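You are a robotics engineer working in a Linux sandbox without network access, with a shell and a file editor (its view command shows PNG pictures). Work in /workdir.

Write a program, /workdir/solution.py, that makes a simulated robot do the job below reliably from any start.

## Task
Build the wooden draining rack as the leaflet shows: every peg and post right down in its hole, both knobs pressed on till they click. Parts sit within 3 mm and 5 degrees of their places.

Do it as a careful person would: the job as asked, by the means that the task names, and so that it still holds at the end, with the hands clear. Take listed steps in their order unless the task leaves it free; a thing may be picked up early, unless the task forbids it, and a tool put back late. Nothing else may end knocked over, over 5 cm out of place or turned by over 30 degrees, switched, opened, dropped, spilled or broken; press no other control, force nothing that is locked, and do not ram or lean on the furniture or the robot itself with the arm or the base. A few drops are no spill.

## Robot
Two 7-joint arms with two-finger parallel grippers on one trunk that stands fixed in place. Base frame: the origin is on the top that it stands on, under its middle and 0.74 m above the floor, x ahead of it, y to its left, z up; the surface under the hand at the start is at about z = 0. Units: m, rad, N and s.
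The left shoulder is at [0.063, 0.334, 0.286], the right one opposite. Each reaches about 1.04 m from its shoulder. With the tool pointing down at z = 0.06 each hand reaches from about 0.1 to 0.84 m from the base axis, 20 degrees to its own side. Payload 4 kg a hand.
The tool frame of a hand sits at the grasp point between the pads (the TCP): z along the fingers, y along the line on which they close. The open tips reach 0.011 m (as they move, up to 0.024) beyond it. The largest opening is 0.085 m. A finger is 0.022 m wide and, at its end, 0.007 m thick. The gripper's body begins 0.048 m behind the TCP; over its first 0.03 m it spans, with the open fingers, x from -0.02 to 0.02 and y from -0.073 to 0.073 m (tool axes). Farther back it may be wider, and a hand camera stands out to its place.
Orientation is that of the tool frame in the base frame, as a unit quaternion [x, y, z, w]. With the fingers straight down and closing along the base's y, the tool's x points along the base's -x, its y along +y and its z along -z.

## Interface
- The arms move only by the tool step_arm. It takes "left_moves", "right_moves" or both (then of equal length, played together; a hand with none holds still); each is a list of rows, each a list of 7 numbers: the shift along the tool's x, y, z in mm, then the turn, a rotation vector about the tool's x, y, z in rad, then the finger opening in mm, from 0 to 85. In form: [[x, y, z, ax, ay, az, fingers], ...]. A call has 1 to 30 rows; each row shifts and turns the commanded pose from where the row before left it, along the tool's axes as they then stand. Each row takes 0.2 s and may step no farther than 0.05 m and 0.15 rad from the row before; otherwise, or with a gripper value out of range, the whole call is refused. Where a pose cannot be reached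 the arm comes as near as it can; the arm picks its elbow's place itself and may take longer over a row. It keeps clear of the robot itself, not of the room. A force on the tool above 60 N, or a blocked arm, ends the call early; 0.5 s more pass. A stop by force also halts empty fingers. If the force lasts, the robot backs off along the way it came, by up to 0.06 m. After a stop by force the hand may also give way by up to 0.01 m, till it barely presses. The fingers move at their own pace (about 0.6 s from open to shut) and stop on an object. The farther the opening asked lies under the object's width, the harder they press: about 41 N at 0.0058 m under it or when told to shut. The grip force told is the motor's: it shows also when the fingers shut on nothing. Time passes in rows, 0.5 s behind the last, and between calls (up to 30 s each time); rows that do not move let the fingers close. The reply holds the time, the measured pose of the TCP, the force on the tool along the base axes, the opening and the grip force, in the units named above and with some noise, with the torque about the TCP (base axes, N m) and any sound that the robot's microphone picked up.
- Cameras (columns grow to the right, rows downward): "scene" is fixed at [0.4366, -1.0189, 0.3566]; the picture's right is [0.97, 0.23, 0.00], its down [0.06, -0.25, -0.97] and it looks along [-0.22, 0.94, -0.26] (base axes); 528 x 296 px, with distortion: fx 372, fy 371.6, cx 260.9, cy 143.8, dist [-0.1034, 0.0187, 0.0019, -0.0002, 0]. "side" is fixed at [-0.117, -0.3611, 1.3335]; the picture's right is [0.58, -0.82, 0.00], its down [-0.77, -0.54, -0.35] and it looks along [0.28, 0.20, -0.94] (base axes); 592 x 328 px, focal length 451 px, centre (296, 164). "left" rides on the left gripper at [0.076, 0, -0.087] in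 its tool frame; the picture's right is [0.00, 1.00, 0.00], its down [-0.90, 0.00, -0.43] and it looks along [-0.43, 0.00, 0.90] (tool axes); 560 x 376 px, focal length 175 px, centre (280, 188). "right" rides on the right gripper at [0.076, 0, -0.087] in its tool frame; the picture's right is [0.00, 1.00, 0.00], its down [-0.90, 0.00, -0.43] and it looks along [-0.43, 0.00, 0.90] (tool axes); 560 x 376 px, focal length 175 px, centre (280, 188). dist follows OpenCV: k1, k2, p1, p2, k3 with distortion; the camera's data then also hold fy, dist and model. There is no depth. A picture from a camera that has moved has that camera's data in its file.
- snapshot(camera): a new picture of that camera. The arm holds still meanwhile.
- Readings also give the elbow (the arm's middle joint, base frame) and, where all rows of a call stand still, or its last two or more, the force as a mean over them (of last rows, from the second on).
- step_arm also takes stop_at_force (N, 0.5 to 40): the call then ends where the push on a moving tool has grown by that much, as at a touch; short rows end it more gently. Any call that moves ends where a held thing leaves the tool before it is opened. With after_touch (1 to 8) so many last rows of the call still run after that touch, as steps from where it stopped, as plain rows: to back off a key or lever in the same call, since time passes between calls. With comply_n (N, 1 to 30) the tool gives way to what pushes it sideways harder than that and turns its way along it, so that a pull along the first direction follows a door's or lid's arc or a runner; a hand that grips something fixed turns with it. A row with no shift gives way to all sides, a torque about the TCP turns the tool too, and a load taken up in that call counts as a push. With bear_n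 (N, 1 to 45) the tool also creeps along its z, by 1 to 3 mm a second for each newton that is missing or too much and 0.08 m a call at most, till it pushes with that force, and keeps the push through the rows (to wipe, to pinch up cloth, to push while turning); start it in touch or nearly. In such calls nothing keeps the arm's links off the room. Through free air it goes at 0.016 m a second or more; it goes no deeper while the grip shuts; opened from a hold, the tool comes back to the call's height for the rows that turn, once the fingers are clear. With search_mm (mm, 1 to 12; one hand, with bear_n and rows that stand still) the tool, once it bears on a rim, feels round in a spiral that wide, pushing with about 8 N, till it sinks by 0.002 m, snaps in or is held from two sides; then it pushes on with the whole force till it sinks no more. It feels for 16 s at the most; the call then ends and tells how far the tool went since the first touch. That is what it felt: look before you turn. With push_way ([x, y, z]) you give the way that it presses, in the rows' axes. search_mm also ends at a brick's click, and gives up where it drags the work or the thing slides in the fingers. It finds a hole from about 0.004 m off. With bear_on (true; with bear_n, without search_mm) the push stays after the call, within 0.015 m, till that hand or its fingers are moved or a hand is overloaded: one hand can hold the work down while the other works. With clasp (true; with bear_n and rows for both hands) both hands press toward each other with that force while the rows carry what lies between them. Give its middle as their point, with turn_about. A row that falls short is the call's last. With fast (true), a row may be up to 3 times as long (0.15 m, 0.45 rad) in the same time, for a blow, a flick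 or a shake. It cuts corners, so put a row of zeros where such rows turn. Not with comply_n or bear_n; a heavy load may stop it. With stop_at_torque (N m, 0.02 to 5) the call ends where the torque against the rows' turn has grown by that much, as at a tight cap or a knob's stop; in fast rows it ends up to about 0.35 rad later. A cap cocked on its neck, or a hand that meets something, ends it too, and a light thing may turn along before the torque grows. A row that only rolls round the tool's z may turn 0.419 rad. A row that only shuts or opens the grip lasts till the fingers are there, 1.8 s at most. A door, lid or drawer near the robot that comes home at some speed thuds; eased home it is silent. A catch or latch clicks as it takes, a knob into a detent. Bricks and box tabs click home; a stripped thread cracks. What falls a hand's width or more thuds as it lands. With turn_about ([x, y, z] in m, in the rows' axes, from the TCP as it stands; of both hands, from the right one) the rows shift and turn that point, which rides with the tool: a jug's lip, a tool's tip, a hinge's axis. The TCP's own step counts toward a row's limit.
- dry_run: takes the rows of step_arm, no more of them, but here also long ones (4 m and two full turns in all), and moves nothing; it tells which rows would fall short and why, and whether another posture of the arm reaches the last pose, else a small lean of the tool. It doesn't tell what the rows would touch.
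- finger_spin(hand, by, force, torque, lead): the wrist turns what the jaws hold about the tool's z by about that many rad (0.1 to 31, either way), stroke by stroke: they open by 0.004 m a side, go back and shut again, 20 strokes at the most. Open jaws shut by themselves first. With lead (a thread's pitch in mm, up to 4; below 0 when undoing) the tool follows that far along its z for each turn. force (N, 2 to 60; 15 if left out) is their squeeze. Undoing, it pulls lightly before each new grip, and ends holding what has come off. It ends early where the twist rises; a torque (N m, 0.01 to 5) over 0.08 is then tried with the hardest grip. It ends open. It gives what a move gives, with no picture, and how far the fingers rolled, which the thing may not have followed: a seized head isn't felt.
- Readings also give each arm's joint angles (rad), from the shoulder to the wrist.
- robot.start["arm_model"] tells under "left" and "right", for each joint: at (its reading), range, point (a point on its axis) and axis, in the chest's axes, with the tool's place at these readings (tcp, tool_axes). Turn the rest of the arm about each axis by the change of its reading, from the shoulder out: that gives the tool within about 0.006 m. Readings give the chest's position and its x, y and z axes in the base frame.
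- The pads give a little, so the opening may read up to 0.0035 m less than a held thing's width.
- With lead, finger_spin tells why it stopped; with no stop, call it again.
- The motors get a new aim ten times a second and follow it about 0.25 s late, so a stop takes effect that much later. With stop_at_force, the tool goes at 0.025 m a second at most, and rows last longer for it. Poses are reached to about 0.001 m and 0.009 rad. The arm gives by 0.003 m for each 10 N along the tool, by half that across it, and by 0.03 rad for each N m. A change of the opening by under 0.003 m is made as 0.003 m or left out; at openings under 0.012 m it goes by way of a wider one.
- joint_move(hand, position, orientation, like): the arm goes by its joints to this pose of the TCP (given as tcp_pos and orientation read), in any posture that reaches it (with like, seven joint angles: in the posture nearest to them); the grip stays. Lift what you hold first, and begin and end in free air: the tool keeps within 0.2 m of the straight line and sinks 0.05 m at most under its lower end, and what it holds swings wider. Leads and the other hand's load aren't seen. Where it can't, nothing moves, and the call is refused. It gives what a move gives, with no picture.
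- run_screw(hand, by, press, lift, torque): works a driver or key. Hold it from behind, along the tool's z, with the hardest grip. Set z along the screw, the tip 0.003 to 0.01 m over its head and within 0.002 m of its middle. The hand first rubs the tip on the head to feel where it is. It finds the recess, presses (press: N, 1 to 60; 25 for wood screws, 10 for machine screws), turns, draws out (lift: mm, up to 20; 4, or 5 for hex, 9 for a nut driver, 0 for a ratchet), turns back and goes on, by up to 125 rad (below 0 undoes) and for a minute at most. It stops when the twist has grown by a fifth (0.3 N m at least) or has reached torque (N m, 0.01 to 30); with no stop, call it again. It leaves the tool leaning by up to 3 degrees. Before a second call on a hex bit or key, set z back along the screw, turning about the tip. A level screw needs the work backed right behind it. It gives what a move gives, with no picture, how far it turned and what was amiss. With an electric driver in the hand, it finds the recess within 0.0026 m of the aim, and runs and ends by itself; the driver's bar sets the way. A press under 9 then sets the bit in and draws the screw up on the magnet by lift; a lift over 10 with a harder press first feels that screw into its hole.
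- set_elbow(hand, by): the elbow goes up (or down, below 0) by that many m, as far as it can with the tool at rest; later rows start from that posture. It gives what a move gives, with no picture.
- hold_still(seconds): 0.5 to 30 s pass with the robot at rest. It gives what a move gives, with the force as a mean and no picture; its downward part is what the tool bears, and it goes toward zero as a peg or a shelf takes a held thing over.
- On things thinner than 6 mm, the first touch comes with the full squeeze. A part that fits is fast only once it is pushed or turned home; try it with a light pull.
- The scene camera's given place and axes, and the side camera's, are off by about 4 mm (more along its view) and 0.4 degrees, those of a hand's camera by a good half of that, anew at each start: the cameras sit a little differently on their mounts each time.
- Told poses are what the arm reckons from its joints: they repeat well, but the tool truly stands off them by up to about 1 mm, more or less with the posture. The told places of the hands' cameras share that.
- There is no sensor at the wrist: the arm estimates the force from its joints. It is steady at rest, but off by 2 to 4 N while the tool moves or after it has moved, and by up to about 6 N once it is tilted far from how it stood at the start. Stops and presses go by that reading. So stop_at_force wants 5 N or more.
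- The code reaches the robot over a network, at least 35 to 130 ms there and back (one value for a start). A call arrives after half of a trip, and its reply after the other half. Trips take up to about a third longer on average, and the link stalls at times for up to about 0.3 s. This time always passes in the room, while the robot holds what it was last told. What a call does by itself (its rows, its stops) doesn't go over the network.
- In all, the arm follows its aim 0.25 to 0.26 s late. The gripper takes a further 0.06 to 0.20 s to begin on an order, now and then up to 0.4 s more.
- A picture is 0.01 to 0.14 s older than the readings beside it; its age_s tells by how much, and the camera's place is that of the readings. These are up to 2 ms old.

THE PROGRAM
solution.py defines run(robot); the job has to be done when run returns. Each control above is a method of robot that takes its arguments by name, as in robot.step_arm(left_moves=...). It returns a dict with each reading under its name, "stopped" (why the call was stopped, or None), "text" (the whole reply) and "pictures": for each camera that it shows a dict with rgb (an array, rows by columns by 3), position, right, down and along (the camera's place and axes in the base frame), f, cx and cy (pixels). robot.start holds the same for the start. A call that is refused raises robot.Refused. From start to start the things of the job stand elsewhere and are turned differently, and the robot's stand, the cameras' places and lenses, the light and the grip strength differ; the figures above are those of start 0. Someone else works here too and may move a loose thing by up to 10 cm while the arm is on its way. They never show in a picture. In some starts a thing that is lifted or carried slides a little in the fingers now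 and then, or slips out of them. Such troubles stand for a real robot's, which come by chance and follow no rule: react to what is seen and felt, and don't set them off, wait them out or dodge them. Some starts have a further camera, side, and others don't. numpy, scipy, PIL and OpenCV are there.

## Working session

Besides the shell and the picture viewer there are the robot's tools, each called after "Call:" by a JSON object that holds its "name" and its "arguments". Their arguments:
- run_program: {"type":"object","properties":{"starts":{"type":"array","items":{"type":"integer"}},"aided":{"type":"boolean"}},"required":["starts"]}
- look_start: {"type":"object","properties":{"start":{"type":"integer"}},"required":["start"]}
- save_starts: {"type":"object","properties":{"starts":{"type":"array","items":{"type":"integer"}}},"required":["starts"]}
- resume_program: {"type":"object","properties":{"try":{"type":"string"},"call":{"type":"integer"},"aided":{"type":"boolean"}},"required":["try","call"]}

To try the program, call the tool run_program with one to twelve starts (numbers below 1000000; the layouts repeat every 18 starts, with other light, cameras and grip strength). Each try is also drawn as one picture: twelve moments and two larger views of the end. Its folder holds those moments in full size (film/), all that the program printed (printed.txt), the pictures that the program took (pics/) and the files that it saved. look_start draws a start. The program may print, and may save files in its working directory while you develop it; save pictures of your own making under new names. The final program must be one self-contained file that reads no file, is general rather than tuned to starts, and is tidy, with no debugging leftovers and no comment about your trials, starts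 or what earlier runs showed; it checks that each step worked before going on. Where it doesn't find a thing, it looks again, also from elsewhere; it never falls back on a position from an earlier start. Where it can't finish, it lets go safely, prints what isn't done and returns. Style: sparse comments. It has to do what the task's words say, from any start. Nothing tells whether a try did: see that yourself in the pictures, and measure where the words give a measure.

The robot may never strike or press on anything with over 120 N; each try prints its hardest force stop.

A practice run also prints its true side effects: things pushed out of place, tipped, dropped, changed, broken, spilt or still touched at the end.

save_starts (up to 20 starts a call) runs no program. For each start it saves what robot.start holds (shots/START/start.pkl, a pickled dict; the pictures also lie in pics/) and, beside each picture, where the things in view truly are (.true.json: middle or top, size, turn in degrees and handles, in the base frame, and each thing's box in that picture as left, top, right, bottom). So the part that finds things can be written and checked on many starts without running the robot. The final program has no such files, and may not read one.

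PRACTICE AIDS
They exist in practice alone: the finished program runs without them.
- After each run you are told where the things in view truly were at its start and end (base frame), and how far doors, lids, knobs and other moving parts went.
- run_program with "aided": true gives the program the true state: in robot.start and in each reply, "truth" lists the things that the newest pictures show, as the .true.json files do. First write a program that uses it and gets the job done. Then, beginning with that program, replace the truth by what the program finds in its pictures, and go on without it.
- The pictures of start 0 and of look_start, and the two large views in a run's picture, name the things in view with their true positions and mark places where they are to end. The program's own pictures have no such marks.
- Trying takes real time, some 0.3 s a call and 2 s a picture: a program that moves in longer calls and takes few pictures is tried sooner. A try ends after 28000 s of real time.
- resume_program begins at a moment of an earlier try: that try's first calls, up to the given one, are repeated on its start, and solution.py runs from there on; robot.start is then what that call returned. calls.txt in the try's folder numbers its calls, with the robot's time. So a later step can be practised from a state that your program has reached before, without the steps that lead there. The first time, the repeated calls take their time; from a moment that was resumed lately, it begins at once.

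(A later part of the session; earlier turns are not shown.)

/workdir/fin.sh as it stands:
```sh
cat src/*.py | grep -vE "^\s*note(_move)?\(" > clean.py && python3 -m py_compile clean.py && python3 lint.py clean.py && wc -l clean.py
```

```bash
cd /workdir && sh fin.sh && cp clean.py solution.py && wc solution.py && awk 'length>120' solution.py | wc -l && grep -n "print\|log(\|open(\|DEBUG\|truth" solution.py | head -30 && diff clean_044.py solution.py
```

```text
undefined top self
2107 clean.py
  2107  12756 104911 solution.py
0
274:        log = np.log(cv2.GaussianBlur(rgb, (0, 0), 0.8) + 6)
1290:                image = np.log(view.grey + 10)
2078:                print('Looking again:', trouble)
2105:        print('Not done (%s). Still to do: %s.' % (reason, ', '.join(left + ['the last check'])))
216a217,229
>     def on_edge(self):
>         return bool(self.kind is BAR and abs(self.axes[2, 1]) > abs(self.axes[2, 2]))
> 
>     @property
>     def width(self):
>         return RAIL[2] if self.on_edge else self.kind.width
> 
>     @property
>     def up(self):
>         """The axis that points up when it is set down; a rail on its edge is set down so."""
>         return self.axes[:, 1 if self.on_edge else 2]
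> 
>     @property
395c408
<             d /= norm(d)[:, None]
---
>             d /= norm(d)[:, None] + 1e-9
715c728
<         if self.load and self.gap < self.load.kind.width - 0.006:
---
>         if self.load and self.gap < self.load.width - 0.006:
868c881,884
<     """What a view says for or against a fallen part, pixel by pixel: for its faces, and for its dark openings."""
---
>     """What a view says for or against a fallen part, pixel by pixel: for its faces, its dark openings, its top.
> 
>     The rail is of the base's wood, and shows on it only by a top that is lighter than its sides and its shadow.
>     """
872c888
<         dark = np.zeros_like(free)
---
>         dark = lit = np.zeros_like(free)
875a892,895
>             bores = [base.at(lathe((r, BASE[2]), at=(u, v))) for u, v, r in BORES]
>             plain = free * ndimage.binary_erosion(view.silhouette([base.at(base.kind.corners[1::2])]), iterations=2)
>             plain *= ~view.silhouette(bores, 1)
>             lit = plain * (0.5 * np.tanh((view.light - local_mean(view.light, plain, 3)) / 0.08) - 0.02)
886c906
<         self.layers = np.float32(np.stack([solid, dark], -1) * free[..., None])
---
>         self.layers = np.float32(np.stack([solid, dark, lit], -1) * free[..., None])
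906a927,929
>         if kind is BAR and origin[2] < 0.06:
>             corners = kind.corners @ axes.T + origin
>             total += self.within(corners[np.argsort(corners[:, 2])[4:]])[2]
964a988,997
> def perches(clues, base):
>     """Likely poses of the rail on top of the base, flat and on its edge."""
>     for roll, width, height in ((0, RAIL[1], RAIL[2]), (np.pi / 2, RAIL[2], RAIL[1])):
>         points = lift(COARSE.xy, BASE[2] + height)
>         image = sum(c.view.sample(np.maximum(c.layers[..., 0], 0) + c.layers[..., 2], points) * c.view.sees(points)
>                     for c in clues)
>         for _, (x, y, yaw) in COARSE.spots(image, (RAIL[0], width), 2, COARSE.paint(base.solids()) > 0):
>             yield np.array([x, y, BASE[2] + height / 2, yaw, 0, roll]), True
> 
> 
1221a1255,1256
>         if kind is BAR and clues and norm((self.base.origin - centre)[:2]) < reach + 0.17:
>             starts += perches(clues, self.base)
1504a1540
> TOPPLE = [(0.4, 0.004), (0.45, 0.008), (0.52, 0.0115), (0.62, 0.014), (0.75, 0.015), (0.9, 0.015)]
1523c1559
<     up = part.axes[:, 2] @ axes
---
>     up = part.up @ axes
1546c1582
<         if abs(arm.gap - part.kind.width + 0.001) > 0.003:
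---
>         if abs(arm.gap - part.width + 0.001) > 0.003:
1558c1594,1595
<         psi = np.arctan2(-part.axes[0, 1], part.axes[1, 1]) + np.arange(0, 24, 1 if any_side else 12) * np.pi / 12
---
>         across = part.axes[:, 2 if part.on_edge else 1]
>         psi = np.arctan2(-across[0], across[1]) + np.arange(0, 24, 1 if any_side else 12) * np.pi / 12
1563c1600
<             for arm, opening, tilt in itertools.product(self.arms, (kind.opening, kind.width + 0.008),
---
>             for arm, opening, tilt in itertools.product(self.arms, (kind.opening, part.width + 0.008),
1596,1597c1633,1634
<         middle = arm.hold[1] @ kind.middle + arm.hold[0]
<         for (quarters, tilt, height), (room, xy) in itertools.product(settings(kind, corners, arm.hold[1][:, 2], 0.06),
---
>         middle, up = arm.hold[1] @ kind.middle + arm.hold[0], part.up @ arm.axes
>         for (quarters, tilt, height), (room, xy) in itertools.product(settings(kind, corners, up, 0.06),
1602c1639
<                 away = np.pi - np.arctan2(*(frame(0.0, tilt) @ arm.hold[1][:, 2])[1::-1])
---
>                 away = np.pi - np.arctan2(*(frame(0.0, tilt) @ up)[1::-1])
1626,1628c1663,1665
<         on_edge, options = part.kind is BAR and part.lean > 1, []
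<         height = level + (0.018 if on_edge else np.clip(part.middle[2] - level - 0.003, 0.002, 0.012))
<         for way in lift(heading(yaw + np.pi / 12 * np.array([6, 18] if on_edge else range(24))), 0.0):
---
>         options = []
>         height = level + np.clip(part.middle[2] - level - 0.003, 0.002, 0.012)
>         for way in lift(heading(yaw + np.pi / 12 * np.array([6, 18] if part.on_edge else range(24))), 0.0):
1631c1668
<             for stroke in (0.03,) if on_edge else (0.03, 0.06, 0.1, 0.15):
---
>             for stroke in (0.03,) if part.on_edge else (0.03, 0.06, 0.1, 0.15):
1640a1678,1684
>     def push(self, arm, part, stroke):
>         """Pushed level, a rail on its edge only slides; a rising push lays it flat."""
>         if part.on_edge:
>             arm.follow([arm.pose + [*(share * stroke[:2]), rise, 0, 0] for share, rise in TOPPLE], stop_at_force=10)
>         else:
>             arm.shift(stroke, 0.01, stop_at_force=10)
> 
1641a1686
>         """Pushes the part toward the open, and tells whether a hand got at it."""
1661c1706
<                         arm.shift(stroke, 0.01, stop_at_force=10)
---
>                         self.push(arm, part, stroke)
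1665,1666c1710,1711
<                     return
<         raise Lost('no hand gets at the %s' % part.kind.name)
---
>                     return True
>         return False
1670,1671c1715,1717
<         bench = self.bench
<         spine = part.at(part.kind.probes)
---
>         if part.on_edge and part.top < RAIL[1] + 0.004 and self.shove(part):
>             return part
>         bench, spine = self.bench, part.at(part.kind.probes)
1682c1728,1729
<         self.shove(part)
---
>         if not self.shove(part):
>             raise Lost('no hand gets at the %s' % part.kind.name)
1993a2041
>         ready = part.kind is kind and part.lean < 0.05 and not (kind is BAR and part in bench.astray())
1996c2044
<         elif part in self.held() or part.kind is kind and part.lean < 0.05 and self.pick(part, bench.base.at(spot)):
---
>         elif part in self.held() or ready and self.pick(part, bench.base.at(spot)):
```

Call:
{"name": "run_program", "arguments": {"starts": [2055,2056,2057,2058,2059,2060,2061,2062,2063,2064,2065,2066]}}

```text
start 2055: the program ran to its end; ended at 807 s after 514 calls; force stops 0; side effects: none; picture: runs/052_start2055/film.png
truly, at the start (base frame, m): rack base middle [0.302, -0.07, 0.015], turned -89.0 degrees; plate peg middle [0.181, 0.231, 0.056], turned -92.0 degrees; plate peg middle [0.183, 0.276, 0.056], turned -92.0 degrees; plate peg middle [0.226, 0.229, 0.056], turned -92.0 degrees; plate peg middle [0.228, 0.274, 0.056], turned -92.0 degrees; plate peg middle [0.271, 0.228, 0.056], turned -92.0 degrees; plate peg middle [0.273, 0.273, 0.056], turned -92.0 degrees; plate peg middle [0.316, 0.226, 0.056], turned -92.0 degrees; plate peg middle [0.318, 0.271, 0.056], turned -92.0 degrees; rail post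 middle [0.361, 0.225, 0.089], turned -92.0 degrees; rail post middle [0.363, 0.27, 0.089], turned -92.0 degrees; cloth rail middle [0.431, -0.219, 0.007], turned -82.0 degrees; cutlery pot middle [0.35, -0.318, 0.048], turned 175.0 degrees; rail knob middle [0.271, -0.316, 0.013], turned 96.0 degrees; rail knob middle [0.258, -0.358, 0.013], turned 0.0 degrees; rack leaflet middle [0.587, -0.04, 0.133], turned -90.0 degrees
truly, at the end (base frame, m): rack base middle [0.302, -0.07, 0.015], turned -89.0 degrees; plate peg middle [0.255, -0.036, 0.058], turned -166.0 degrees; plate peg middle [0.256, -0.076, 0.058], turned -167.0 degrees; plate peg middle [0.253, 0.044, 0.058], turned 180.0 degrees; plate peg middle [0.254, 0.004, 0.058], turned 164.0 degrees; plate peg middle [0.313, -0.035, 0.058], turned 130.0 degrees; plate peg middle [0.314, -0.074, 0.058], turned 100.0 degrees; plate peg middle [0.311, 0.045, 0.058], turned 110.0 degrees; plate peg middle [0.312, 0.006, 0.058], turned 98.0 degrees; rail post middle [0.35, 0.06, 0.091], turned -97.0 degrees; rail post middle [0.357, -0.196, 0.091], turned -142.0 degrees; cloth rail middle [0.354, -0.068, 0.152], turned -89.0 degrees; cutlery pot middle [0.285, -0.155, 0.058], turned -75.0 degrees; rail knob middle [0.357, -0.196, 0.172], turned 77.0 degrees; rail knob middle [0.35, 0.06, 0.172], turned -102.0 degrees; base seal middle [0.238, -0.53, 0.023], turned -90.0 degrees
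truly, parts that move: white pizza box lid flap turns from 90 (shut) to 0 (open) degrees: 0 at the start, 0 to 0 on the way, 0 at the end

start 2056: the program ran to its end; ended at 909 s after 577 calls; force stops 0; side effects: none; picture: runs/052_start2056/film.png
truly, at the start (base frame, m): rack base middle [0.238, -0.025, 0.015], turned -78.0 degrees; plate peg middle [0.143, 0.183, 0.056], turned -78.0 degrees; plate peg middle [0.133, 0.227, 0.056], turned -78.0 degrees; plate peg middle [0.187, 0.192, 0.056], turned -78.0 degrees; plate peg middle [0.177, 0.236, 0.056], turned -78.0 degrees; plate peg middle [0.231, 0.202, 0.056], turned -78.0 degrees; plate peg middle [0.221, 0.246, 0.056], turned -78.0 degrees; plate peg middle [0.275, 0.212, 0.056], turned -78.0 degrees; plate peg middle [0.265, 0.255, 0.056], turned -78.0 degrees; rail post middle [0.319, 0.221, 0.089], turned -78.0 degrees; rail post middle [0.309, 0.265, 0.089], turned -78.0 degrees; cloth rail middle [0.428, -0.094, 0.007], turned 84.0 degrees; cutlery pot middle [0.326, -0.272, 0.048], turned 132.0 degrees; rail knob middle [0.156, -0.224, 0.013], turned -62.0 degrees; rail knob middle [0.254, -0.308, 0.013], turned 55.0 degrees; rack leaflet middle [0.587, -0.04, 0.133], turned -90.0 degrees
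truly, at the end (base frame, m): rack base middle [0.238, -0.025, 0.015], turned -78.0 degrees; plate peg middle [0.186, 0.0, 0.058], turned -108.0 degrees; plate peg middle [0.194, -0.039, 0.058], turned -87.0 degrees; plate peg middle [0.169, 0.078, 0.058], turned 164.0 degrees; plate peg middle [0.177, 0.039, 0.058], turned -176.0 degrees; plate peg middle [0.242, 0.012, 0.058], turned 150.0 degrees; plate peg middle [0.251, -0.027, 0.058], turned 111.0 degrees; plate peg middle [0.226, 0.09, 0.058], turned 136.0 degrees; plate peg middle [0.234, 0.051, 0.058], turned 130.0 degrees; rail post middle [0.262, 0.112, 0.091], turned -91.0 degrees; rail post middle [0.316, -0.139, 0.091], turned 44.0 degrees; cloth rail middle [0.289, -0.014, 0.152], turned 102.0 degrees; cutlery pot middle [0.236, -0.112, 0.058], turned -161.0 degrees; rail knob middle [0.316, -0.139, 0.172], turned -137.0 degrees; rail knob middle [0.262, 0.112, 0.172], turned -55.0 degrees; base seal middle [0.238, -0.53, 0.023], turned -90.0 degrees
truly, parts that move: white pizza box lid flap turns from 90 (shut) to 0 (open) degrees: 0 at the start, 0 to 0 on the way, 0 at the end
Looking again: the post slipped out of the fingers

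start 2057: the program ran to its end; ended at 722 s after 463 calls; force stops 0; side effects: none; picture: runs/052_start2057/film.png
truly, at the start (base frame, m): rack base middle [0.203, -0.006, 0.015], turned -90.0 degrees; plate peg middle [0.129, 0.218, 0.056], turned -96.0 degrees; plate peg middle [0.134, 0.263, 0.056], turned -96.0 degrees; plate peg middle [0.174, 0.213, 0.056], turned -96.0 degrees; plate peg middle [0.179, 0.258, 0.056], turned -96.0 degrees; plate peg middle [0.219, 0.208, 0.056], turned -96.0 degrees; plate peg middle [0.224, 0.253, 0.056], turned -96.0 degrees; plate peg middle [0.264, 0.204, 0.056], turned -96.0 degrees; plate peg middle [0.268, 0.249, 0.056], turned -96.0 degrees; rail post middle [0.308, 0.199, 0.089], turned -96.0 degrees; rail post middle [0.313, 0.244, 0.089], turned -96.0 degrees; cloth rail middle [0.368, -0.065, 0.007], turned 84.0 degrees; cutlery pot middle [0.019, -0.094, 0.048], turned 105.0 degrees; rail knob middle [0.237, -0.241, 0.013], turned 124.0 degrees; rail knob middle [0.017, -0.241, 0.013], turned -47.0 degrees; rack leaflet middle [0.537, 0.01, 0.133], turned -90.0 degrees
truly, at the end (base frame, m): rack base middle [0.203, -0.006, 0.015], turned -90.0 degrees; plate peg middle [0.157, 0.029, 0.058], turned -150.0 degrees; plate peg middle [0.157, -0.011, 0.058], turned -139.0 degrees; plate peg middle [0.157, 0.109, 0.058], turned -122.0 degrees; plate peg middle [0.157, 0.069, 0.058], turned 168.0 degrees; plate peg middle [0.215, 0.029, 0.058], turned 130.0 degrees; plate peg middle [0.215, -0.011, 0.058], turned 103.0 degrees; plate peg middle [0.215, 0.109, 0.058], turned 82.0 degrees; plate peg middle [0.215, 0.07, 0.058], turned 93.0 degrees; rail post middle [0.255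, 0.123, 0.091], turned -94.0 degrees; rail post middle [0.255, -0.134, 0.091], turned 125.0 degrees; cloth rail middle [0.255, -0.006, 0.152], turned 90.0 degrees; cutlery pot middle [0.184, -0.09, 0.058], turned -27.0 degrees; rail knob middle [0.255, -0.134, 0.172], turned -170.0 degrees; rail knob middle [0.255, 0.123, 0.172], turned 37.0 degrees; tap cartridge middle [0.258, -0.765, 0.034], turned -90.0 degrees
truly, parts that move: white pizza box lid flap turns from 90 (shut) to 0 (open) degrees: 0 at the start, 0 to 0 on the way, 0 at the end

start 2058: the program ran to its end; ended at 824 s after 538 calls; force stops 0; side effects: none; picture: runs/052_start2058/film.png
truly, at the start (base frame, m): rack base middle [0.244, -0.076, 0.015], turned -156.0 degrees; plate peg middle [0.265, 0.197, 0.056], turned -117.0 degrees; plate peg middle [0.286, 0.237, 0.056], turned -117.0 degrees; plate peg middle [0.305, 0.176, 0.056], turned -117.0 degrees; plate peg middle [0.326, 0.216, 0.056], turned -117.0 degrees; plate peg middle [0.345, 0.156, 0.056], turned -117.0 degrees; plate peg middle [0.366, 0.196, 0.056], turned -117.0 degrees; plate peg middle [0.385, 0.135, 0.056], turned -117.0 degrees; plate peg middle [0.406, 0.175, 0.056], turned -117.0 degrees; rail post middle [0.425, 0.115, 0.089], turned -117.0 degrees; rail post middle [0.446, 0.155, 0.089], turned -117.0 degrees; cloth rail middle [0.489, -0.081, 0.007], turned 92.0 degrees; cutlery pot middle [0.339, -0.273, 0.048], turned -109.0 degrees; rail knob middle [0.261, -0.361, 0.013], turned -137.0 degrees; rail knob middle [0.197, -0.401, 0.013], turned -143.0 degrees; rack leaflet middle [0.627, -0.119, 0.133], turned -89.0 degrees
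truly, at the end (base frame, m): rack base middle [0.244, -0.076, 0.015], turned -156.0 degrees; plate peg middle [0.257, -0.02, 0.058], turned 4.0 degrees; plate peg middle [0.22, -0.036, 0.058], turned 88.0 degrees; plate peg middle [0.329, 0.013, 0.058], turned 24.0 degrees; plate peg middle [0.293, -0.003, 0.058], turned 62.0 degrees; plate peg middle [0.281, -0.072, 0.058], turned 62.0 degrees; plate peg middle [0.244, -0.089, 0.058], turned 12.0 degrees; plate peg middle [0.353, -0.039, 0.058], turned 67.0 degrees; plate peg middle [0.317, -0.056, 0.058], turned 24.0 degrees; rail post middle [0.382, -0.07, 0.091], turned -122.0 degrees; rail post middle [0.149, -0.176, 0.091], turned 132.0 degrees; cloth rail middle [0.264, -0.123, 0.152], turned 24.0 degrees; cutlery pot middle [0.159, -0.092, 0.058], turned -30.0 degrees; rail knob middle [0.149, -0.176, 0.172], turned -108.0 degrees; rail knob middle [0.382, -0.07, 0.172], turned 123.0 degrees; base seal middle [0.288, -0.58, 0.023], turned -90.0 degrees
truly, parts that move: white pizza box right lid wing turns from 90 (shut) to 0 (open) degrees: 0 at the start, 0 to 0 on the way, 0 at the end
Looking again: the rail is not where it was

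start 2059: the program ran to its end; ended at 849 s after 574 calls; force stops 0; side effects: none; picture: runs/052_start2059/film.png
truly, at the start (base frame, m): rack base middle [0.142, -0.168, 0.015], turned 8.0 degrees; plate peg middle [0.173, 0.084, 0.056], turned -129.0 degrees; plate peg middle [0.202, 0.119, 0.056], turned -129.0 degrees; plate peg middle [0.208, 0.056, 0.056], turned -129.0 degrees; plate peg middle [0.237, 0.091, 0.056], turned -129.0 degrees; plate peg middle [0.243, 0.028, 0.056], turned -129.0 degrees; plate peg middle [0.271, 0.063, 0.056], turned -129.0 degrees; plate peg middle [0.278, -0.001, 0.056], turned -129.0 degrees; plate peg middle [0.306, 0.034, 0.056], turned -129.0 degrees; rail post middle [0.313, -0.029, 0.089], turned -129.0 degrees; rail post middle [0.341, 0.006, 0.089], turned -129.0 degrees; cloth rail middle [0.392, -0.242, 0.007], turned -83.0 degrees; cutlery pot middle [0.291, -0.407, 0.048], turned 179.0 degrees; rail knob middle [0.163, -0.293, 0.013], turned -88.0 degrees; rail knob middle [0.073, -0.421, 0.013], turned -2.0 degrees; rack leaflet middle [0.548, -0.111, 0.133], turned -88.0 degrees
truly, at the end (base frame, m): rack base middle [0.142, -0.168, 0.015], turned 8.0 degrees; plate peg middle [0.114, -0.218, 0.058], turned -79.0 degrees; plate peg middle [0.153, -0.213, 0.058], turned -156.0 degrees; plate peg middle [0.034, -0.229, 0.058], turned -180.0 degrees; plate peg middle [0.074, -0.224, 0.058], turned -48.0 degrees; plate peg middle [0.106, -0.161, 0.058], turned -155.0 degrees; plate peg middle [0.145, -0.156, 0.058], turned -162.0 degrees; plate peg middle [0.026, -0.172, 0.058], turned 72.0 degrees; plate peg middle [0.066, -0.166, 0.058], turned 8.0 degrees; rail post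 middle [0.008, -0.134, 0.091], turned -167.0 degrees; rail post middle [0.262, -0.1, 0.091], turned 121.0 degrees; cloth rail middle [0.135, -0.117, 0.152], turned -172.0 degrees; cutlery pot middle [0.229, -0.178, 0.058], turned 73.0 degrees; rail knob middle [0.009, -0.134, 0.172], turned 131.0 degrees; rail knob middle [0.262, -0.1, 0.172], turned 57.0 degrees; swivel spout middle [0.311, -0.54, 0.057], turned 180.0 degrees
truly, parts that move: white pizza box right lid wing turns from 90 (shut) to 0 (open) degrees: 0 at the start, 0 to 0 on the way, 0 at the end

start 2060: the program ran to its end; ended at 730 s after 488 calls; force stops 0; side effects: none; picture: runs/052_start2060/film.png
truly, at the start (base frame, m): rack base middle [0.253, -0.07, 0.015], turned -41.0 degrees; plate peg middle [0.221, 0.131, 0.056], turned -65.0 degrees; plate peg middle [0.202, 0.172, 0.056], turned -65.0 degrees; plate peg middle [0.262, 0.15, 0.056], turned -65.0 degrees; plate peg middle [0.243, 0.191, 0.056], turned -65.0 degrees; plate peg middle [0.303, 0.169, 0.056], turned -65.0 degrees; plate peg middle [0.284, 0.21, 0.056], turned -65.0 degrees; plate peg middle [0.344, 0.188, 0.056], turned -65.0 degrees; plate peg middle [0.325, 0.228, 0.056], turned -65.0 degrees; rail post middle [0.384, 0.206, 0.089], turned -65.0 degrees; rail post middle [0.366, 0.247, 0.089], turned -65.0 degrees; cloth rail middle [0.473, -0.236, 0.007], turned 87.0 degrees; cutlery pot middle [0.377, -0.286, 0.048], turned 72.0 degrees; rail knob middle [0.306, -0.289, 0.013], turned -45.0 degrees; rail knob middle [0.386, -0.397, 0.013], turned 158.0 degrees; rack leaflet middle [0.623, -0.116, 0.133], turned -89.0 degrees
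truly, at the end (base frame, m): rack base middle [0.253, -0.07, 0.015], turned -41.0 degrees; plate peg middle [0.196, -0.082, 0.058], turned -135.0 degrees; plate peg middle [0.227, -0.108, 0.058], turned -87.0 degrees; plate peg middle [0.136, -0.029, 0.058], turned -141.0 degrees; plate peg middle [0.166, -0.056, 0.058], turned -143.0 degrees; plate peg middle [0.234, -0.038, 0.058], turned 178.0 degrees; plate peg middle [0.265, -0.064, 0.058], turned 147.0 degrees; plate peg middle [0.174, 0.014, 0.058], turned -179.0 degrees; plate peg middle [0.204, -0.012, 0.058], turned 147.0 degrees; rail post middle [0.19, 0.053, 0.091], turned 79.0 degrees; rail post middle [0.384, -0.114, 0.091], turned -122.0 degrees; cloth rail middle [0.288, -0.03, 0.152], turned 139.0 degrees; cutlery pot middle [0.304, -0.141, 0.058], turned -106.0 degrees; rail knob middle [0.384, -0.114, 0.172], turned 33.0 degrees; rail knob middle [0.19, 0.053, 0.172], turned 67.0 degrees; base seal middle [0.288, -0.58, 0.023], turned -90.0 degrees
truly, parts that move: white pizza box lid flap turns from 90 (shut) to 0 (open) degrees: 0 at the start, 0 to 0 on the way, 0 at the end; white pizza box right lid wing turns from 90 (shut) to 0 (open) degrees: 0 at the start, 0 to 0 on the way, 0 at the end

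start 2061: the program ran to its end; ended at 828 s after 536 calls; force stops 0; side effects: none; picture: runs/052_start2061/film.png
truly, at the start (base frame, m): rack base middle [0.202, -0.075, 0.015], turned -88.0 degrees; plate peg middle [0.279, 0.228, 0.056], turned -123.0 degrees; plate peg middle [0.303, 0.266, 0.056], turned -123.0 degrees; plate peg middle [0.317, 0.204, 0.056], turned -123.0 degrees; plate peg middle [0.341, 0.242, 0.056], turned -123.0 degrees; plate peg middle [0.355, 0.179, 0.056], turned -123.0 degrees; plate peg middle [0.379, 0.217, 0.056], turned -123.0 degrees; plate peg middle [0.392, 0.155, 0.056], turned -123.0 degrees; plate peg middle [0.417, 0.193, 0.056], turned -123.0 degrees; rail post middle [0.43, 0.131, 0.089], turned -123.0 degrees; rail post middle [0.455, 0.168, 0.089], turned -123.0 degrees; cloth rail middle [0.416, -0.105, 0.007], turned -128.0 degrees; cutlery pot middle [0.341, -0.341, 0.048], turned -5.0 degrees; rail knob middle [0.201, -0.288, 0.013], turned -114.0 degrees; rail knob middle [0.334, -0.261, 0.013], turned -98.0 degrees; rack leaflet middle [0.637, -0.09, 0.133], turned -90.0 degrees
truly, at the end (base frame, m): rack base middle [0.202, -0.075, 0.015], turned -88.0 degrees; plate peg middle [0.155, -0.042, 0.058], turned -163.0 degrees; plate peg middle [0.156, -0.082, 0.058], turned 142.0 degrees; plate peg middle [0.151, 0.038, 0.058], turned 100.0 degrees; plate peg middle [0.153, -0.002, 0.058], turned 157.0 degrees; plate peg middle [0.212, -0.04, 0.058], turned 116.0 degrees; plate peg middle [0.214, -0.08, 0.058], turned 89.0 degrees; plate peg middle [0.209, 0.04, 0.058], turned 115.0 degrees; plate peg middle [0.211, 0.0, 0.058], turned 78.0 degrees; rail post middle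 [0.249, 0.055, 0.091], turned -101.0 degrees; rail post middle [0.259, -0.201, 0.091], turned -172.0 degrees; cloth rail middle [0.254, -0.074, 0.152], turned -88.0 degrees; cutlery pot middle [0.185, -0.161, 0.058], turned 73.0 degrees; rail knob middle [0.249, 0.055, 0.172], turned -132.0 degrees; rail knob middle [0.259, -0.201, 0.172], turned -97.0 degrees; base seal middle [0.288, -0.58, 0.023], turned -90.0 degrees
truly, parts that move: white pizza box lid flap turns from 90 (shut) to 0 (open) degrees: 0 at the start, 0 to 0 on the way, 0 at the end; white pizza box right lid wing turns from 90 (shut) to 0 (open) degrees: 0 at the start, 0 to 0 on the way, 0 at the end
Looking again: the knob slipped out of the fingers

start 2062: the program ran to its end; ended at 700 s after 483 calls; force stops 0; side effects: none; picture: runs/052_start2062/film.png
truly, at the start (base frame, m): rack base middle [0.25, -0.014, 0.015], turned -21.0 degrees; plate peg middle [0.15, 0.169, 0.056], turned -79.0 degrees; plate peg middle [0.141, 0.213, 0.056], turned -79.0 degrees; plate peg middle [0.194, 0.177, 0.056], turned -79.0 degrees; plate peg middle [0.185, 0.222, 0.056], turned -79.0 degrees; plate peg middle [0.238, 0.186, 0.056], turned -79.0 degrees; plate peg middle [0.229, 0.23, 0.056], turned -79.0 degrees; plate peg middle [0.282, 0.195, 0.056], turned -79.0 degrees; plate peg middle [0.273, 0.239, 0.056], turned -79.0 degrees; rail post middle [0.326, 0.204, 0.089], turned -79.0 degrees; rail post middle [0.317, 0.248, 0.089], turned -79.0 degrees; cloth rail middle [0.467, -0.024, 0.007], turned -84.0 degrees; cutlery pot middle [0.364, -0.271, 0.048], turned -166.0 degrees; rail knob middle [0.229, -0.196, 0.013], turned 61.0 degrees; rail knob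 middle [0.188, -0.321, 0.013], turned -30.0 degrees; rack leaflet middle [0.631, 0.057, 0.133], turned -89.0 degrees
truly, at the end (base frame, m): rack base middle [0.25, -0.014, 0.015], turned -21.0 degrees; plate peg middle [0.2, -0.044, 0.058], turned -121.0 degrees; plate peg middle [0.238, -0.059, 0.058], turned -71.0 degrees; plate peg middle [0.126, -0.015, 0.058], turned -127.0 degrees; plate peg middle [0.163, -0.029, 0.058], turned -114.0 degrees; plate peg middle [0.222, 0.01, 0.058], turned -154.0 degrees; plate peg middle [0.259, -0.004, 0.058], turned -177.0 degrees; plate peg middle [0.147, 0.039, 0.058], turned -161.0 degrees; plate peg middle [0.184, 0.025, 0.058], turned 162.0 degrees; rail post middle [0.149, 0.082, 0.091], turned -80.0 degrees; rail post middle [0.388, -0.012, 0.091], turned 117.0 degrees; cloth rail middle [0.269, 0.035, 0.152], turned 158.0 degrees; cutlery pot middle [0.322, -0.064, 0.058], turned 45.0 degrees; rail knob middle [0.388, -0.012, 0.172], turned 108.0 degrees; rail knob middle [0.149, 0.082, 0.172], turned -74.0 degrees; plinth ring middle [0.273, -0.765, 0.007], turned -90.0 degrees
truly, parts that move: white pizza box lid flap turns from 90 (shut) to 0 (open) degrees: 0 at the start, 0 to 0 on the way, 0 at the end

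start 2063: the program ran to its end; ended at 832 s after 545 calls; force stops 0; side effects: none; picture: runs/052_start2063/film.png
truly, at the start (base frame, m): rack base middle [0.274, 0.009, 0.015], turned -53.0 degrees; plate peg middle [0.274, 0.295, 0.056], turned -113.0 degrees; plate peg middle [0.292, 0.336, 0.056], turned -113.0 degrees; plate peg middle [0.316, 0.277, 0.056], turned -113.0 degrees; plate peg middle [0.333, 0.319, 0.056], turned -113.0 degrees; plate peg middle [0.357, 0.26, 0.056], turned -113.0 degrees; plate peg middle [0.375, 0.301, 0.056], turned -113.0 degrees; plate peg middle [0.399, 0.242, 0.056], turned -113.0 degrees; plate peg middle [0.416, 0.284, 0.056], turned -113.0 degrees; rail post middle [0.44, 0.225, 0.089], turned -113.0 degrees; rail post middle [0.458, 0.266, 0.089], turned -113.0 degrees; cloth rail middle [0.466, -0.122, 0.007], turned -92.0 degrees; cutlery pot middle [0.298, -0.301, 0.048], turned -13.0 degrees; rail knob middle [0.292, -0.204, 0.013], turned -59.0 degrees; rail knob middle [0.08, -0.166, 0.013], turned 91.0 degrees; peg holder middle [0.366, 0.28, 0.012], turned -113.0 degrees
truly, at the end (base frame, m): rack base middle [0.274, 0.009, 0.015], turned -53.0 degrees; plate peg middle [0.216, 0.009, 0.058], turned -122.0 degrees; plate peg middle [0.241, -0.022, 0.058], turned 177.0 degrees; plate peg middle [0.168, 0.073, 0.058], turned -158.0 degrees; plate peg middle [0.192, 0.041, 0.058], turned -171.0 degrees; plate peg middle [0.263, 0.044, 0.058], turned 162.0 degrees; plate peg middle [0.287, 0.012, 0.058], turned 105.0 degrees; plate peg middle [0.214, 0.108, 0.058], turned -177.0 degrees; plate peg middle [0.238, 0.076, 0.058], turned 119.0 degrees; rail post middle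 [0.238, 0.142, 0.091], turned -35.0 degrees; rail post middle [0.393, -0.061, 0.091], turned -155.0 degrees; cloth rail middle [0.316, 0.041, 0.152], turned -53.0 degrees; cutlery pot middle [0.31, -0.069, 0.058], turned 171.0 degrees; rail knob middle [0.393, -0.061, 0.172], turned -51.0 degrees; rail knob middle [0.238, 0.142, 0.172], turned 3.0 degrees; plinth ring middle [0.273, -0.765, 0.007], turned -90.0 degrees
truly, parts that move: white pizza box lid flap turns from 90 (shut) to 0 (open) degrees: 0 at the start, 0 to 0 on the way, 0 at the end
Looking again: the rail slipped out of the fingers

start 2064: the program ran to its end; ended at 707 s after 457 calls; force stops 0; side effects: none; picture: runs/052_start2064/film.png
truly, at the start (base frame, m): rack base middle [0.246, 0.111, 0.015], turned 87.0 degrees; plate peg middle [0.179, 0.361, 0.056], turned -95.0 degrees; plate peg middle [0.183, 0.406, 0.056], turned -95.0 degrees; plate peg middle [0.224, 0.357, 0.056], turned -95.0 degrees; plate peg middle [0.228, 0.402, 0.056], turned -95.0 degrees; plate peg middle [0.269, 0.354, 0.056], turned -95.0 degrees; plate peg middle [0.273, 0.398, 0.056], turned -95.0 degrees; plate peg middle [0.314, 0.35, 0.056], turned -95.0 degrees; plate peg middle [0.318, 0.395, 0.056], turned -95.0 degrees; rail post middle [0.359, 0.346, 0.089], turned -95.0 degrees; rail post middle [0.363, 0.391, 0.089], turned -95.0 degrees; cloth rail middle [0.388, 0.155, 0.007], turned -91.0 degrees; cutlery pot middle [0.113, -0.102, 0.048], turned 137.0 degrees; rail knob middle [0.36, -0.135, 0.013], turned 40.0 degrees; rail knob middle [0.268, -0.204, 0.013], turned -104.0 degrees; rack leaflet middle [0.591, 0.18, 0.133], turned -91.0 degrees
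truly, at the end (base frame, m): rack base middle [0.246, 0.111, 0.015], turned 87.0 degrees; plate peg middle [0.291, 0.074, 0.058], turned -54.0 degrees; plate peg middle [0.293, 0.114, 0.058], turned -66.0 degrees; plate peg middle [0.287, -0.006, 0.058], turned -120.0 degrees; plate peg middle [0.289, 0.034, 0.058], turned -44.0 degrees; plate peg middle [0.233, 0.076, 0.058], turned -71.0 degrees; plate peg middle [0.234, 0.116, 0.058], turned -105.0 degrees; plate peg middle [0.229, -0.004, 0.058], turned -75.0 degrees; plate peg middle [0.231, 0.036, 0.058], turned -106.0 degrees; rail post middle [0.188, -0.015, 0.091], turned -48.0 degrees; rail post middle [0.2, 0.241, 0.091], turned 88.0 degrees; cloth rail middle [0.194, 0.114, 0.152], turned -93.0 degrees; cutlery pot middle [0.271, 0.195, 0.058], turned 141.0 degrees; rail knob middle [0.188, -0.015, 0.172], turned 70.0 degrees; rail knob middle [0.2, 0.241, 0.172], turned -142.0 degrees; plinth ring middle [0.273, -0.665, 0.007], turned -90.0 degrees

start 2065: the program ran to its end; ended at 803 s after 545 calls; force stops 0; side effects: none; picture: runs/052_start2065/film.png
truly, at the start (base frame, m): rack base middle [0.243, -0.004, 0.015], turned -34.0 degrees; plate peg middle [0.252, 0.208, 0.056], turned -86.0 degrees; plate peg middle [0.249, 0.253, 0.056], turned -86.0 degrees; plate peg middle [0.297, 0.212, 0.056], turned -86.0 degrees; plate peg middle [0.294, 0.256, 0.056], turned -86.0 degrees; plate peg middle [0.342, 0.215, 0.056], turned -86.0 degrees; plate peg middle [0.339, 0.26, 0.056], turned -86.0 degrees; plate peg middle [0.387, 0.218, 0.056], turned -86.0 degrees; plate peg middle [0.384, 0.263, 0.056], turned -86.0 degrees; rail post middle [0.432, 0.221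, 0.089], turned -86.0 degrees; rail post middle [0.429, 0.266, 0.089], turned -86.0 degrees; cloth rail middle [0.487, -0.079, 0.007], turned -87.0 degrees; cutlery pot middle [0.339, -0.262, 0.048], turned 14.0 degrees; rail knob middle [0.326, -0.181, 0.013], turned -158.0 degrees; rail knob middle [0.207, -0.226, 0.013], turned -71.0 degrees; peg holder middle [0.34, 0.237, 0.012], turned -86.0 degrees
truly, at the end (base frame, m): rack base middle [0.243, -0.004, 0.015], turned -34.0 degrees; plate peg middle [0.189, -0.023, 0.058], turned -83.0 degrees; plate peg middle [0.221, -0.045, 0.058], turned -130.0 degrees; plate peg middle [0.122, 0.022, 0.058], turned -148.0 degrees; plate peg middle [0.155, 0.0, 0.058], turned -128.0 degrees; plate peg middle [0.221, 0.025, 0.058], turned -176.0 degrees; plate peg middle [0.254, 0.002, 0.058], turned 155.0 degrees; plate peg middle [0.155, 0.07, 0.058], turned -148.0 degrees; plate peg middle [0.188, 0.047, 0.058], turned 146.0 degrees; rail post middle [0.167, 0.111, 0.091], turned -56.0 degrees; rail post middle [0.378, -0.033, 0.091], turned -131.0 degrees; cloth rail middle [0.273, 0.039, 0.152], turned -34.0 degrees; cutlery pot middle [0.302, -0.068, 0.058], turned 112.0 degrees; rail knob middle [0.167, 0.111, 0.172], turned 90.0 degrees; rail knob middle [0.378, -0.033, 0.172], turned -63.0 degrees; plinth ring middle [0.273, -0.765, 0.007], turned -90.0 degrees
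truly, parts that move: white pizza box lid flap turns from 90 (shut) to 0 (open) degrees: 0 at the start, 0 to 0 on the way, 0 at the end
Looking again: the post slipped out of the fingers

start 2066: the program ran to its end; ended at 727 s after 501 calls; force stops 0; side effects: none; picture: runs/052_start2066/film.png
truly, at the start (base frame, m): rack base middle [0.286, -0.037, 0.015], turned -93.0 degrees; plate peg middle [0.243, 0.197, 0.056], turned -102.0 degrees; plate peg middle [0.252, 0.241, 0.056], turned -102.0 degrees; plate peg middle [0.286, 0.187, 0.056], turned -102.0 degrees; plate peg middle [0.296, 0.231, 0.056], turned -102.0 degrees; plate peg middle [0.33, 0.177, 0.056], turned -102.0 degrees; plate peg middle [0.34, 0.221, 0.056], turned -102.0 degrees; plate peg middle [0.374, 0.168, 0.056], turned -102.0 degrees; plate peg middle [0.384, 0.212, 0.056], turned -102.0 degrees; rail post middle [0.418, 0.158, 0.089], turned -102.0 degrees; rail post middle [0.428, 0.202, 0.089], turned -102.0 degrees; cloth rail middle [0.42, -0.204, 0.007], turned 91.0 degrees; cutlery pot middle [0.316, -0.259, 0.048], turned -125.0 degrees; rail knob middle [0.191, -0.223, 0.013], turned 82.0 degrees; rail knob middle [0.152, -0.292, 0.013], turned 177.0 degrees; rack leaflet middle [0.581, -0.031, 0.133], turned -91.0 degrees
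truly, at the end (base frame, m): rack base middle [0.286, -0.037, 0.015], turned -93.0 degrees; plate peg middle [0.242, 0.0, 0.058], turned -127.0 degrees; plate peg middle [0.24, -0.04, 0.058], turned 168.0 degrees; plate peg middle [0.245, 0.08, 0.058], turned -26.0 degrees; plate peg middle [0.243, 0.04, 0.058], turned 168.0 degrees; plate peg middle [0.299, -0.003, 0.058], turned 113.0 degrees; plate peg middle [0.298, -0.043, 0.058], turned 93.0 degrees; plate peg middle [0.303, 0.077, 0.058], turned 134.0 degrees; plate peg middle [0.301, 0.037, 0.058], turned 125.0 degrees; rail post middle [0.344, 0.088, 0.091], turned -104.0 degrees; rail post middle [0.332, -0.168, 0.091], turned -179.0 degrees; cloth rail middle [0.338, -0.041, 0.152], turned 88.0 degrees; cutlery pot middle [0.262, -0.121, 0.058], turned -51.0 degrees; rail knob middle [0.344, 0.088, 0.172], turned -26.0 degrees; rail knob middle [0.332, -0.168, 0.172], turned 171.0 degrees; base seal middle [0.238, -0.53, 0.023], turned -90.0 degrees
truly, parts that move: white pizza box lid flap turns from 90 (shut) to 0 (open) degrees: 0 at the start, 0 to 0 on the way, 0 at the end
```

```bash
cd /workdir && ls runs/052_start2061 runs/052_start2061/film | head -40 && cmp clean.py solution.py && cp clean.py clean_052.py && cp -r src src_052 && grep -n "^BORES\|^BASE\|^RAIL\|^POST\|^PEG\|^POT\|^KNOB" solution.py; for d in runs/052_*; do echo $d; cat $d/printed.txt; done
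```

```text
runs/052_start2061:
calls.txt
film
film.png
pics
printed.txt
solution.py

runs/052_start2061/film:
00_0s.png
01_26s.png
02_73s.png
03_105s.png
04_157s.png
05_200s.png
06_279s.png
07_348s.png
08_486s.png
09_600s.png
10_782s.png
11_828s.png
17:BASE = (0.300, 0.144, 0.030)
19:RAIL = (0.292, 0.024, 0.014)
20:POST_HOLES = [(-0.128, 0.052), (0.128, 0.052)]
21:PEG_HOLES = [(u, v) for v in (0.012, -0.046) for u in (-0.115, -0.075, -0.035, 0.005)]
22:POT_HOLE = (0.085, -0.020)
23:BORES = ([(*h, 0.0082) for h in POST_HOLES] + [(*h, 0.0063) for h in PEG_HOLES]
25:RAIL_BORES = [(-0.128, 0.0, 0.006), (0.128, 0.0, 0.006)]
30:RAIL_LEVEL = HOLE_FLOOR + SHOULDER
189:PEG = Kind('peg', [lathe((0.005, 0), (0.006, 0.001), (0.006, 0.094), (0.005, 0.095))], 0.084, 0.006, (0, np.pi / 2))
190:POST = Kind('post', [lathe((0.007, 0), (0.008, 0.001), (0.008, SHOULDER)),
192:KNOB = Kind('knob', [lathe((0.0095, 0), (0.0113, 0.003), (0.012, 0.012), (0.011, 0.017), (0.009, 0.021),
194:POT = Kind('pot', [lathe((0.0275, 0), (0.0275, 0.095))], 0.075, 0.004, (0, np.pi / 2, np.pi), [lathe((0.025, 0.095))])
448:BASE_SHAPE = Shape(BASE, BORES, 0.35)
runs/052_start2055
runs/052_start2056
Looking again: the post slipped out of the fingers
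runs/052_start2057
runs/052_start2058
Looking again: the rail is not where it was
runs/052_start2059
runs/052_start2060
runs/052_start2061
Looking again: the knob slipped out of the fingers
runs/052_start2062
runs/052_start2063
Looking again: the rail slipped out of the fingers
runs/052_start2064
runs/052_start2065
Looking again: the post slipped out of the fingers
runs/052_start2066
```

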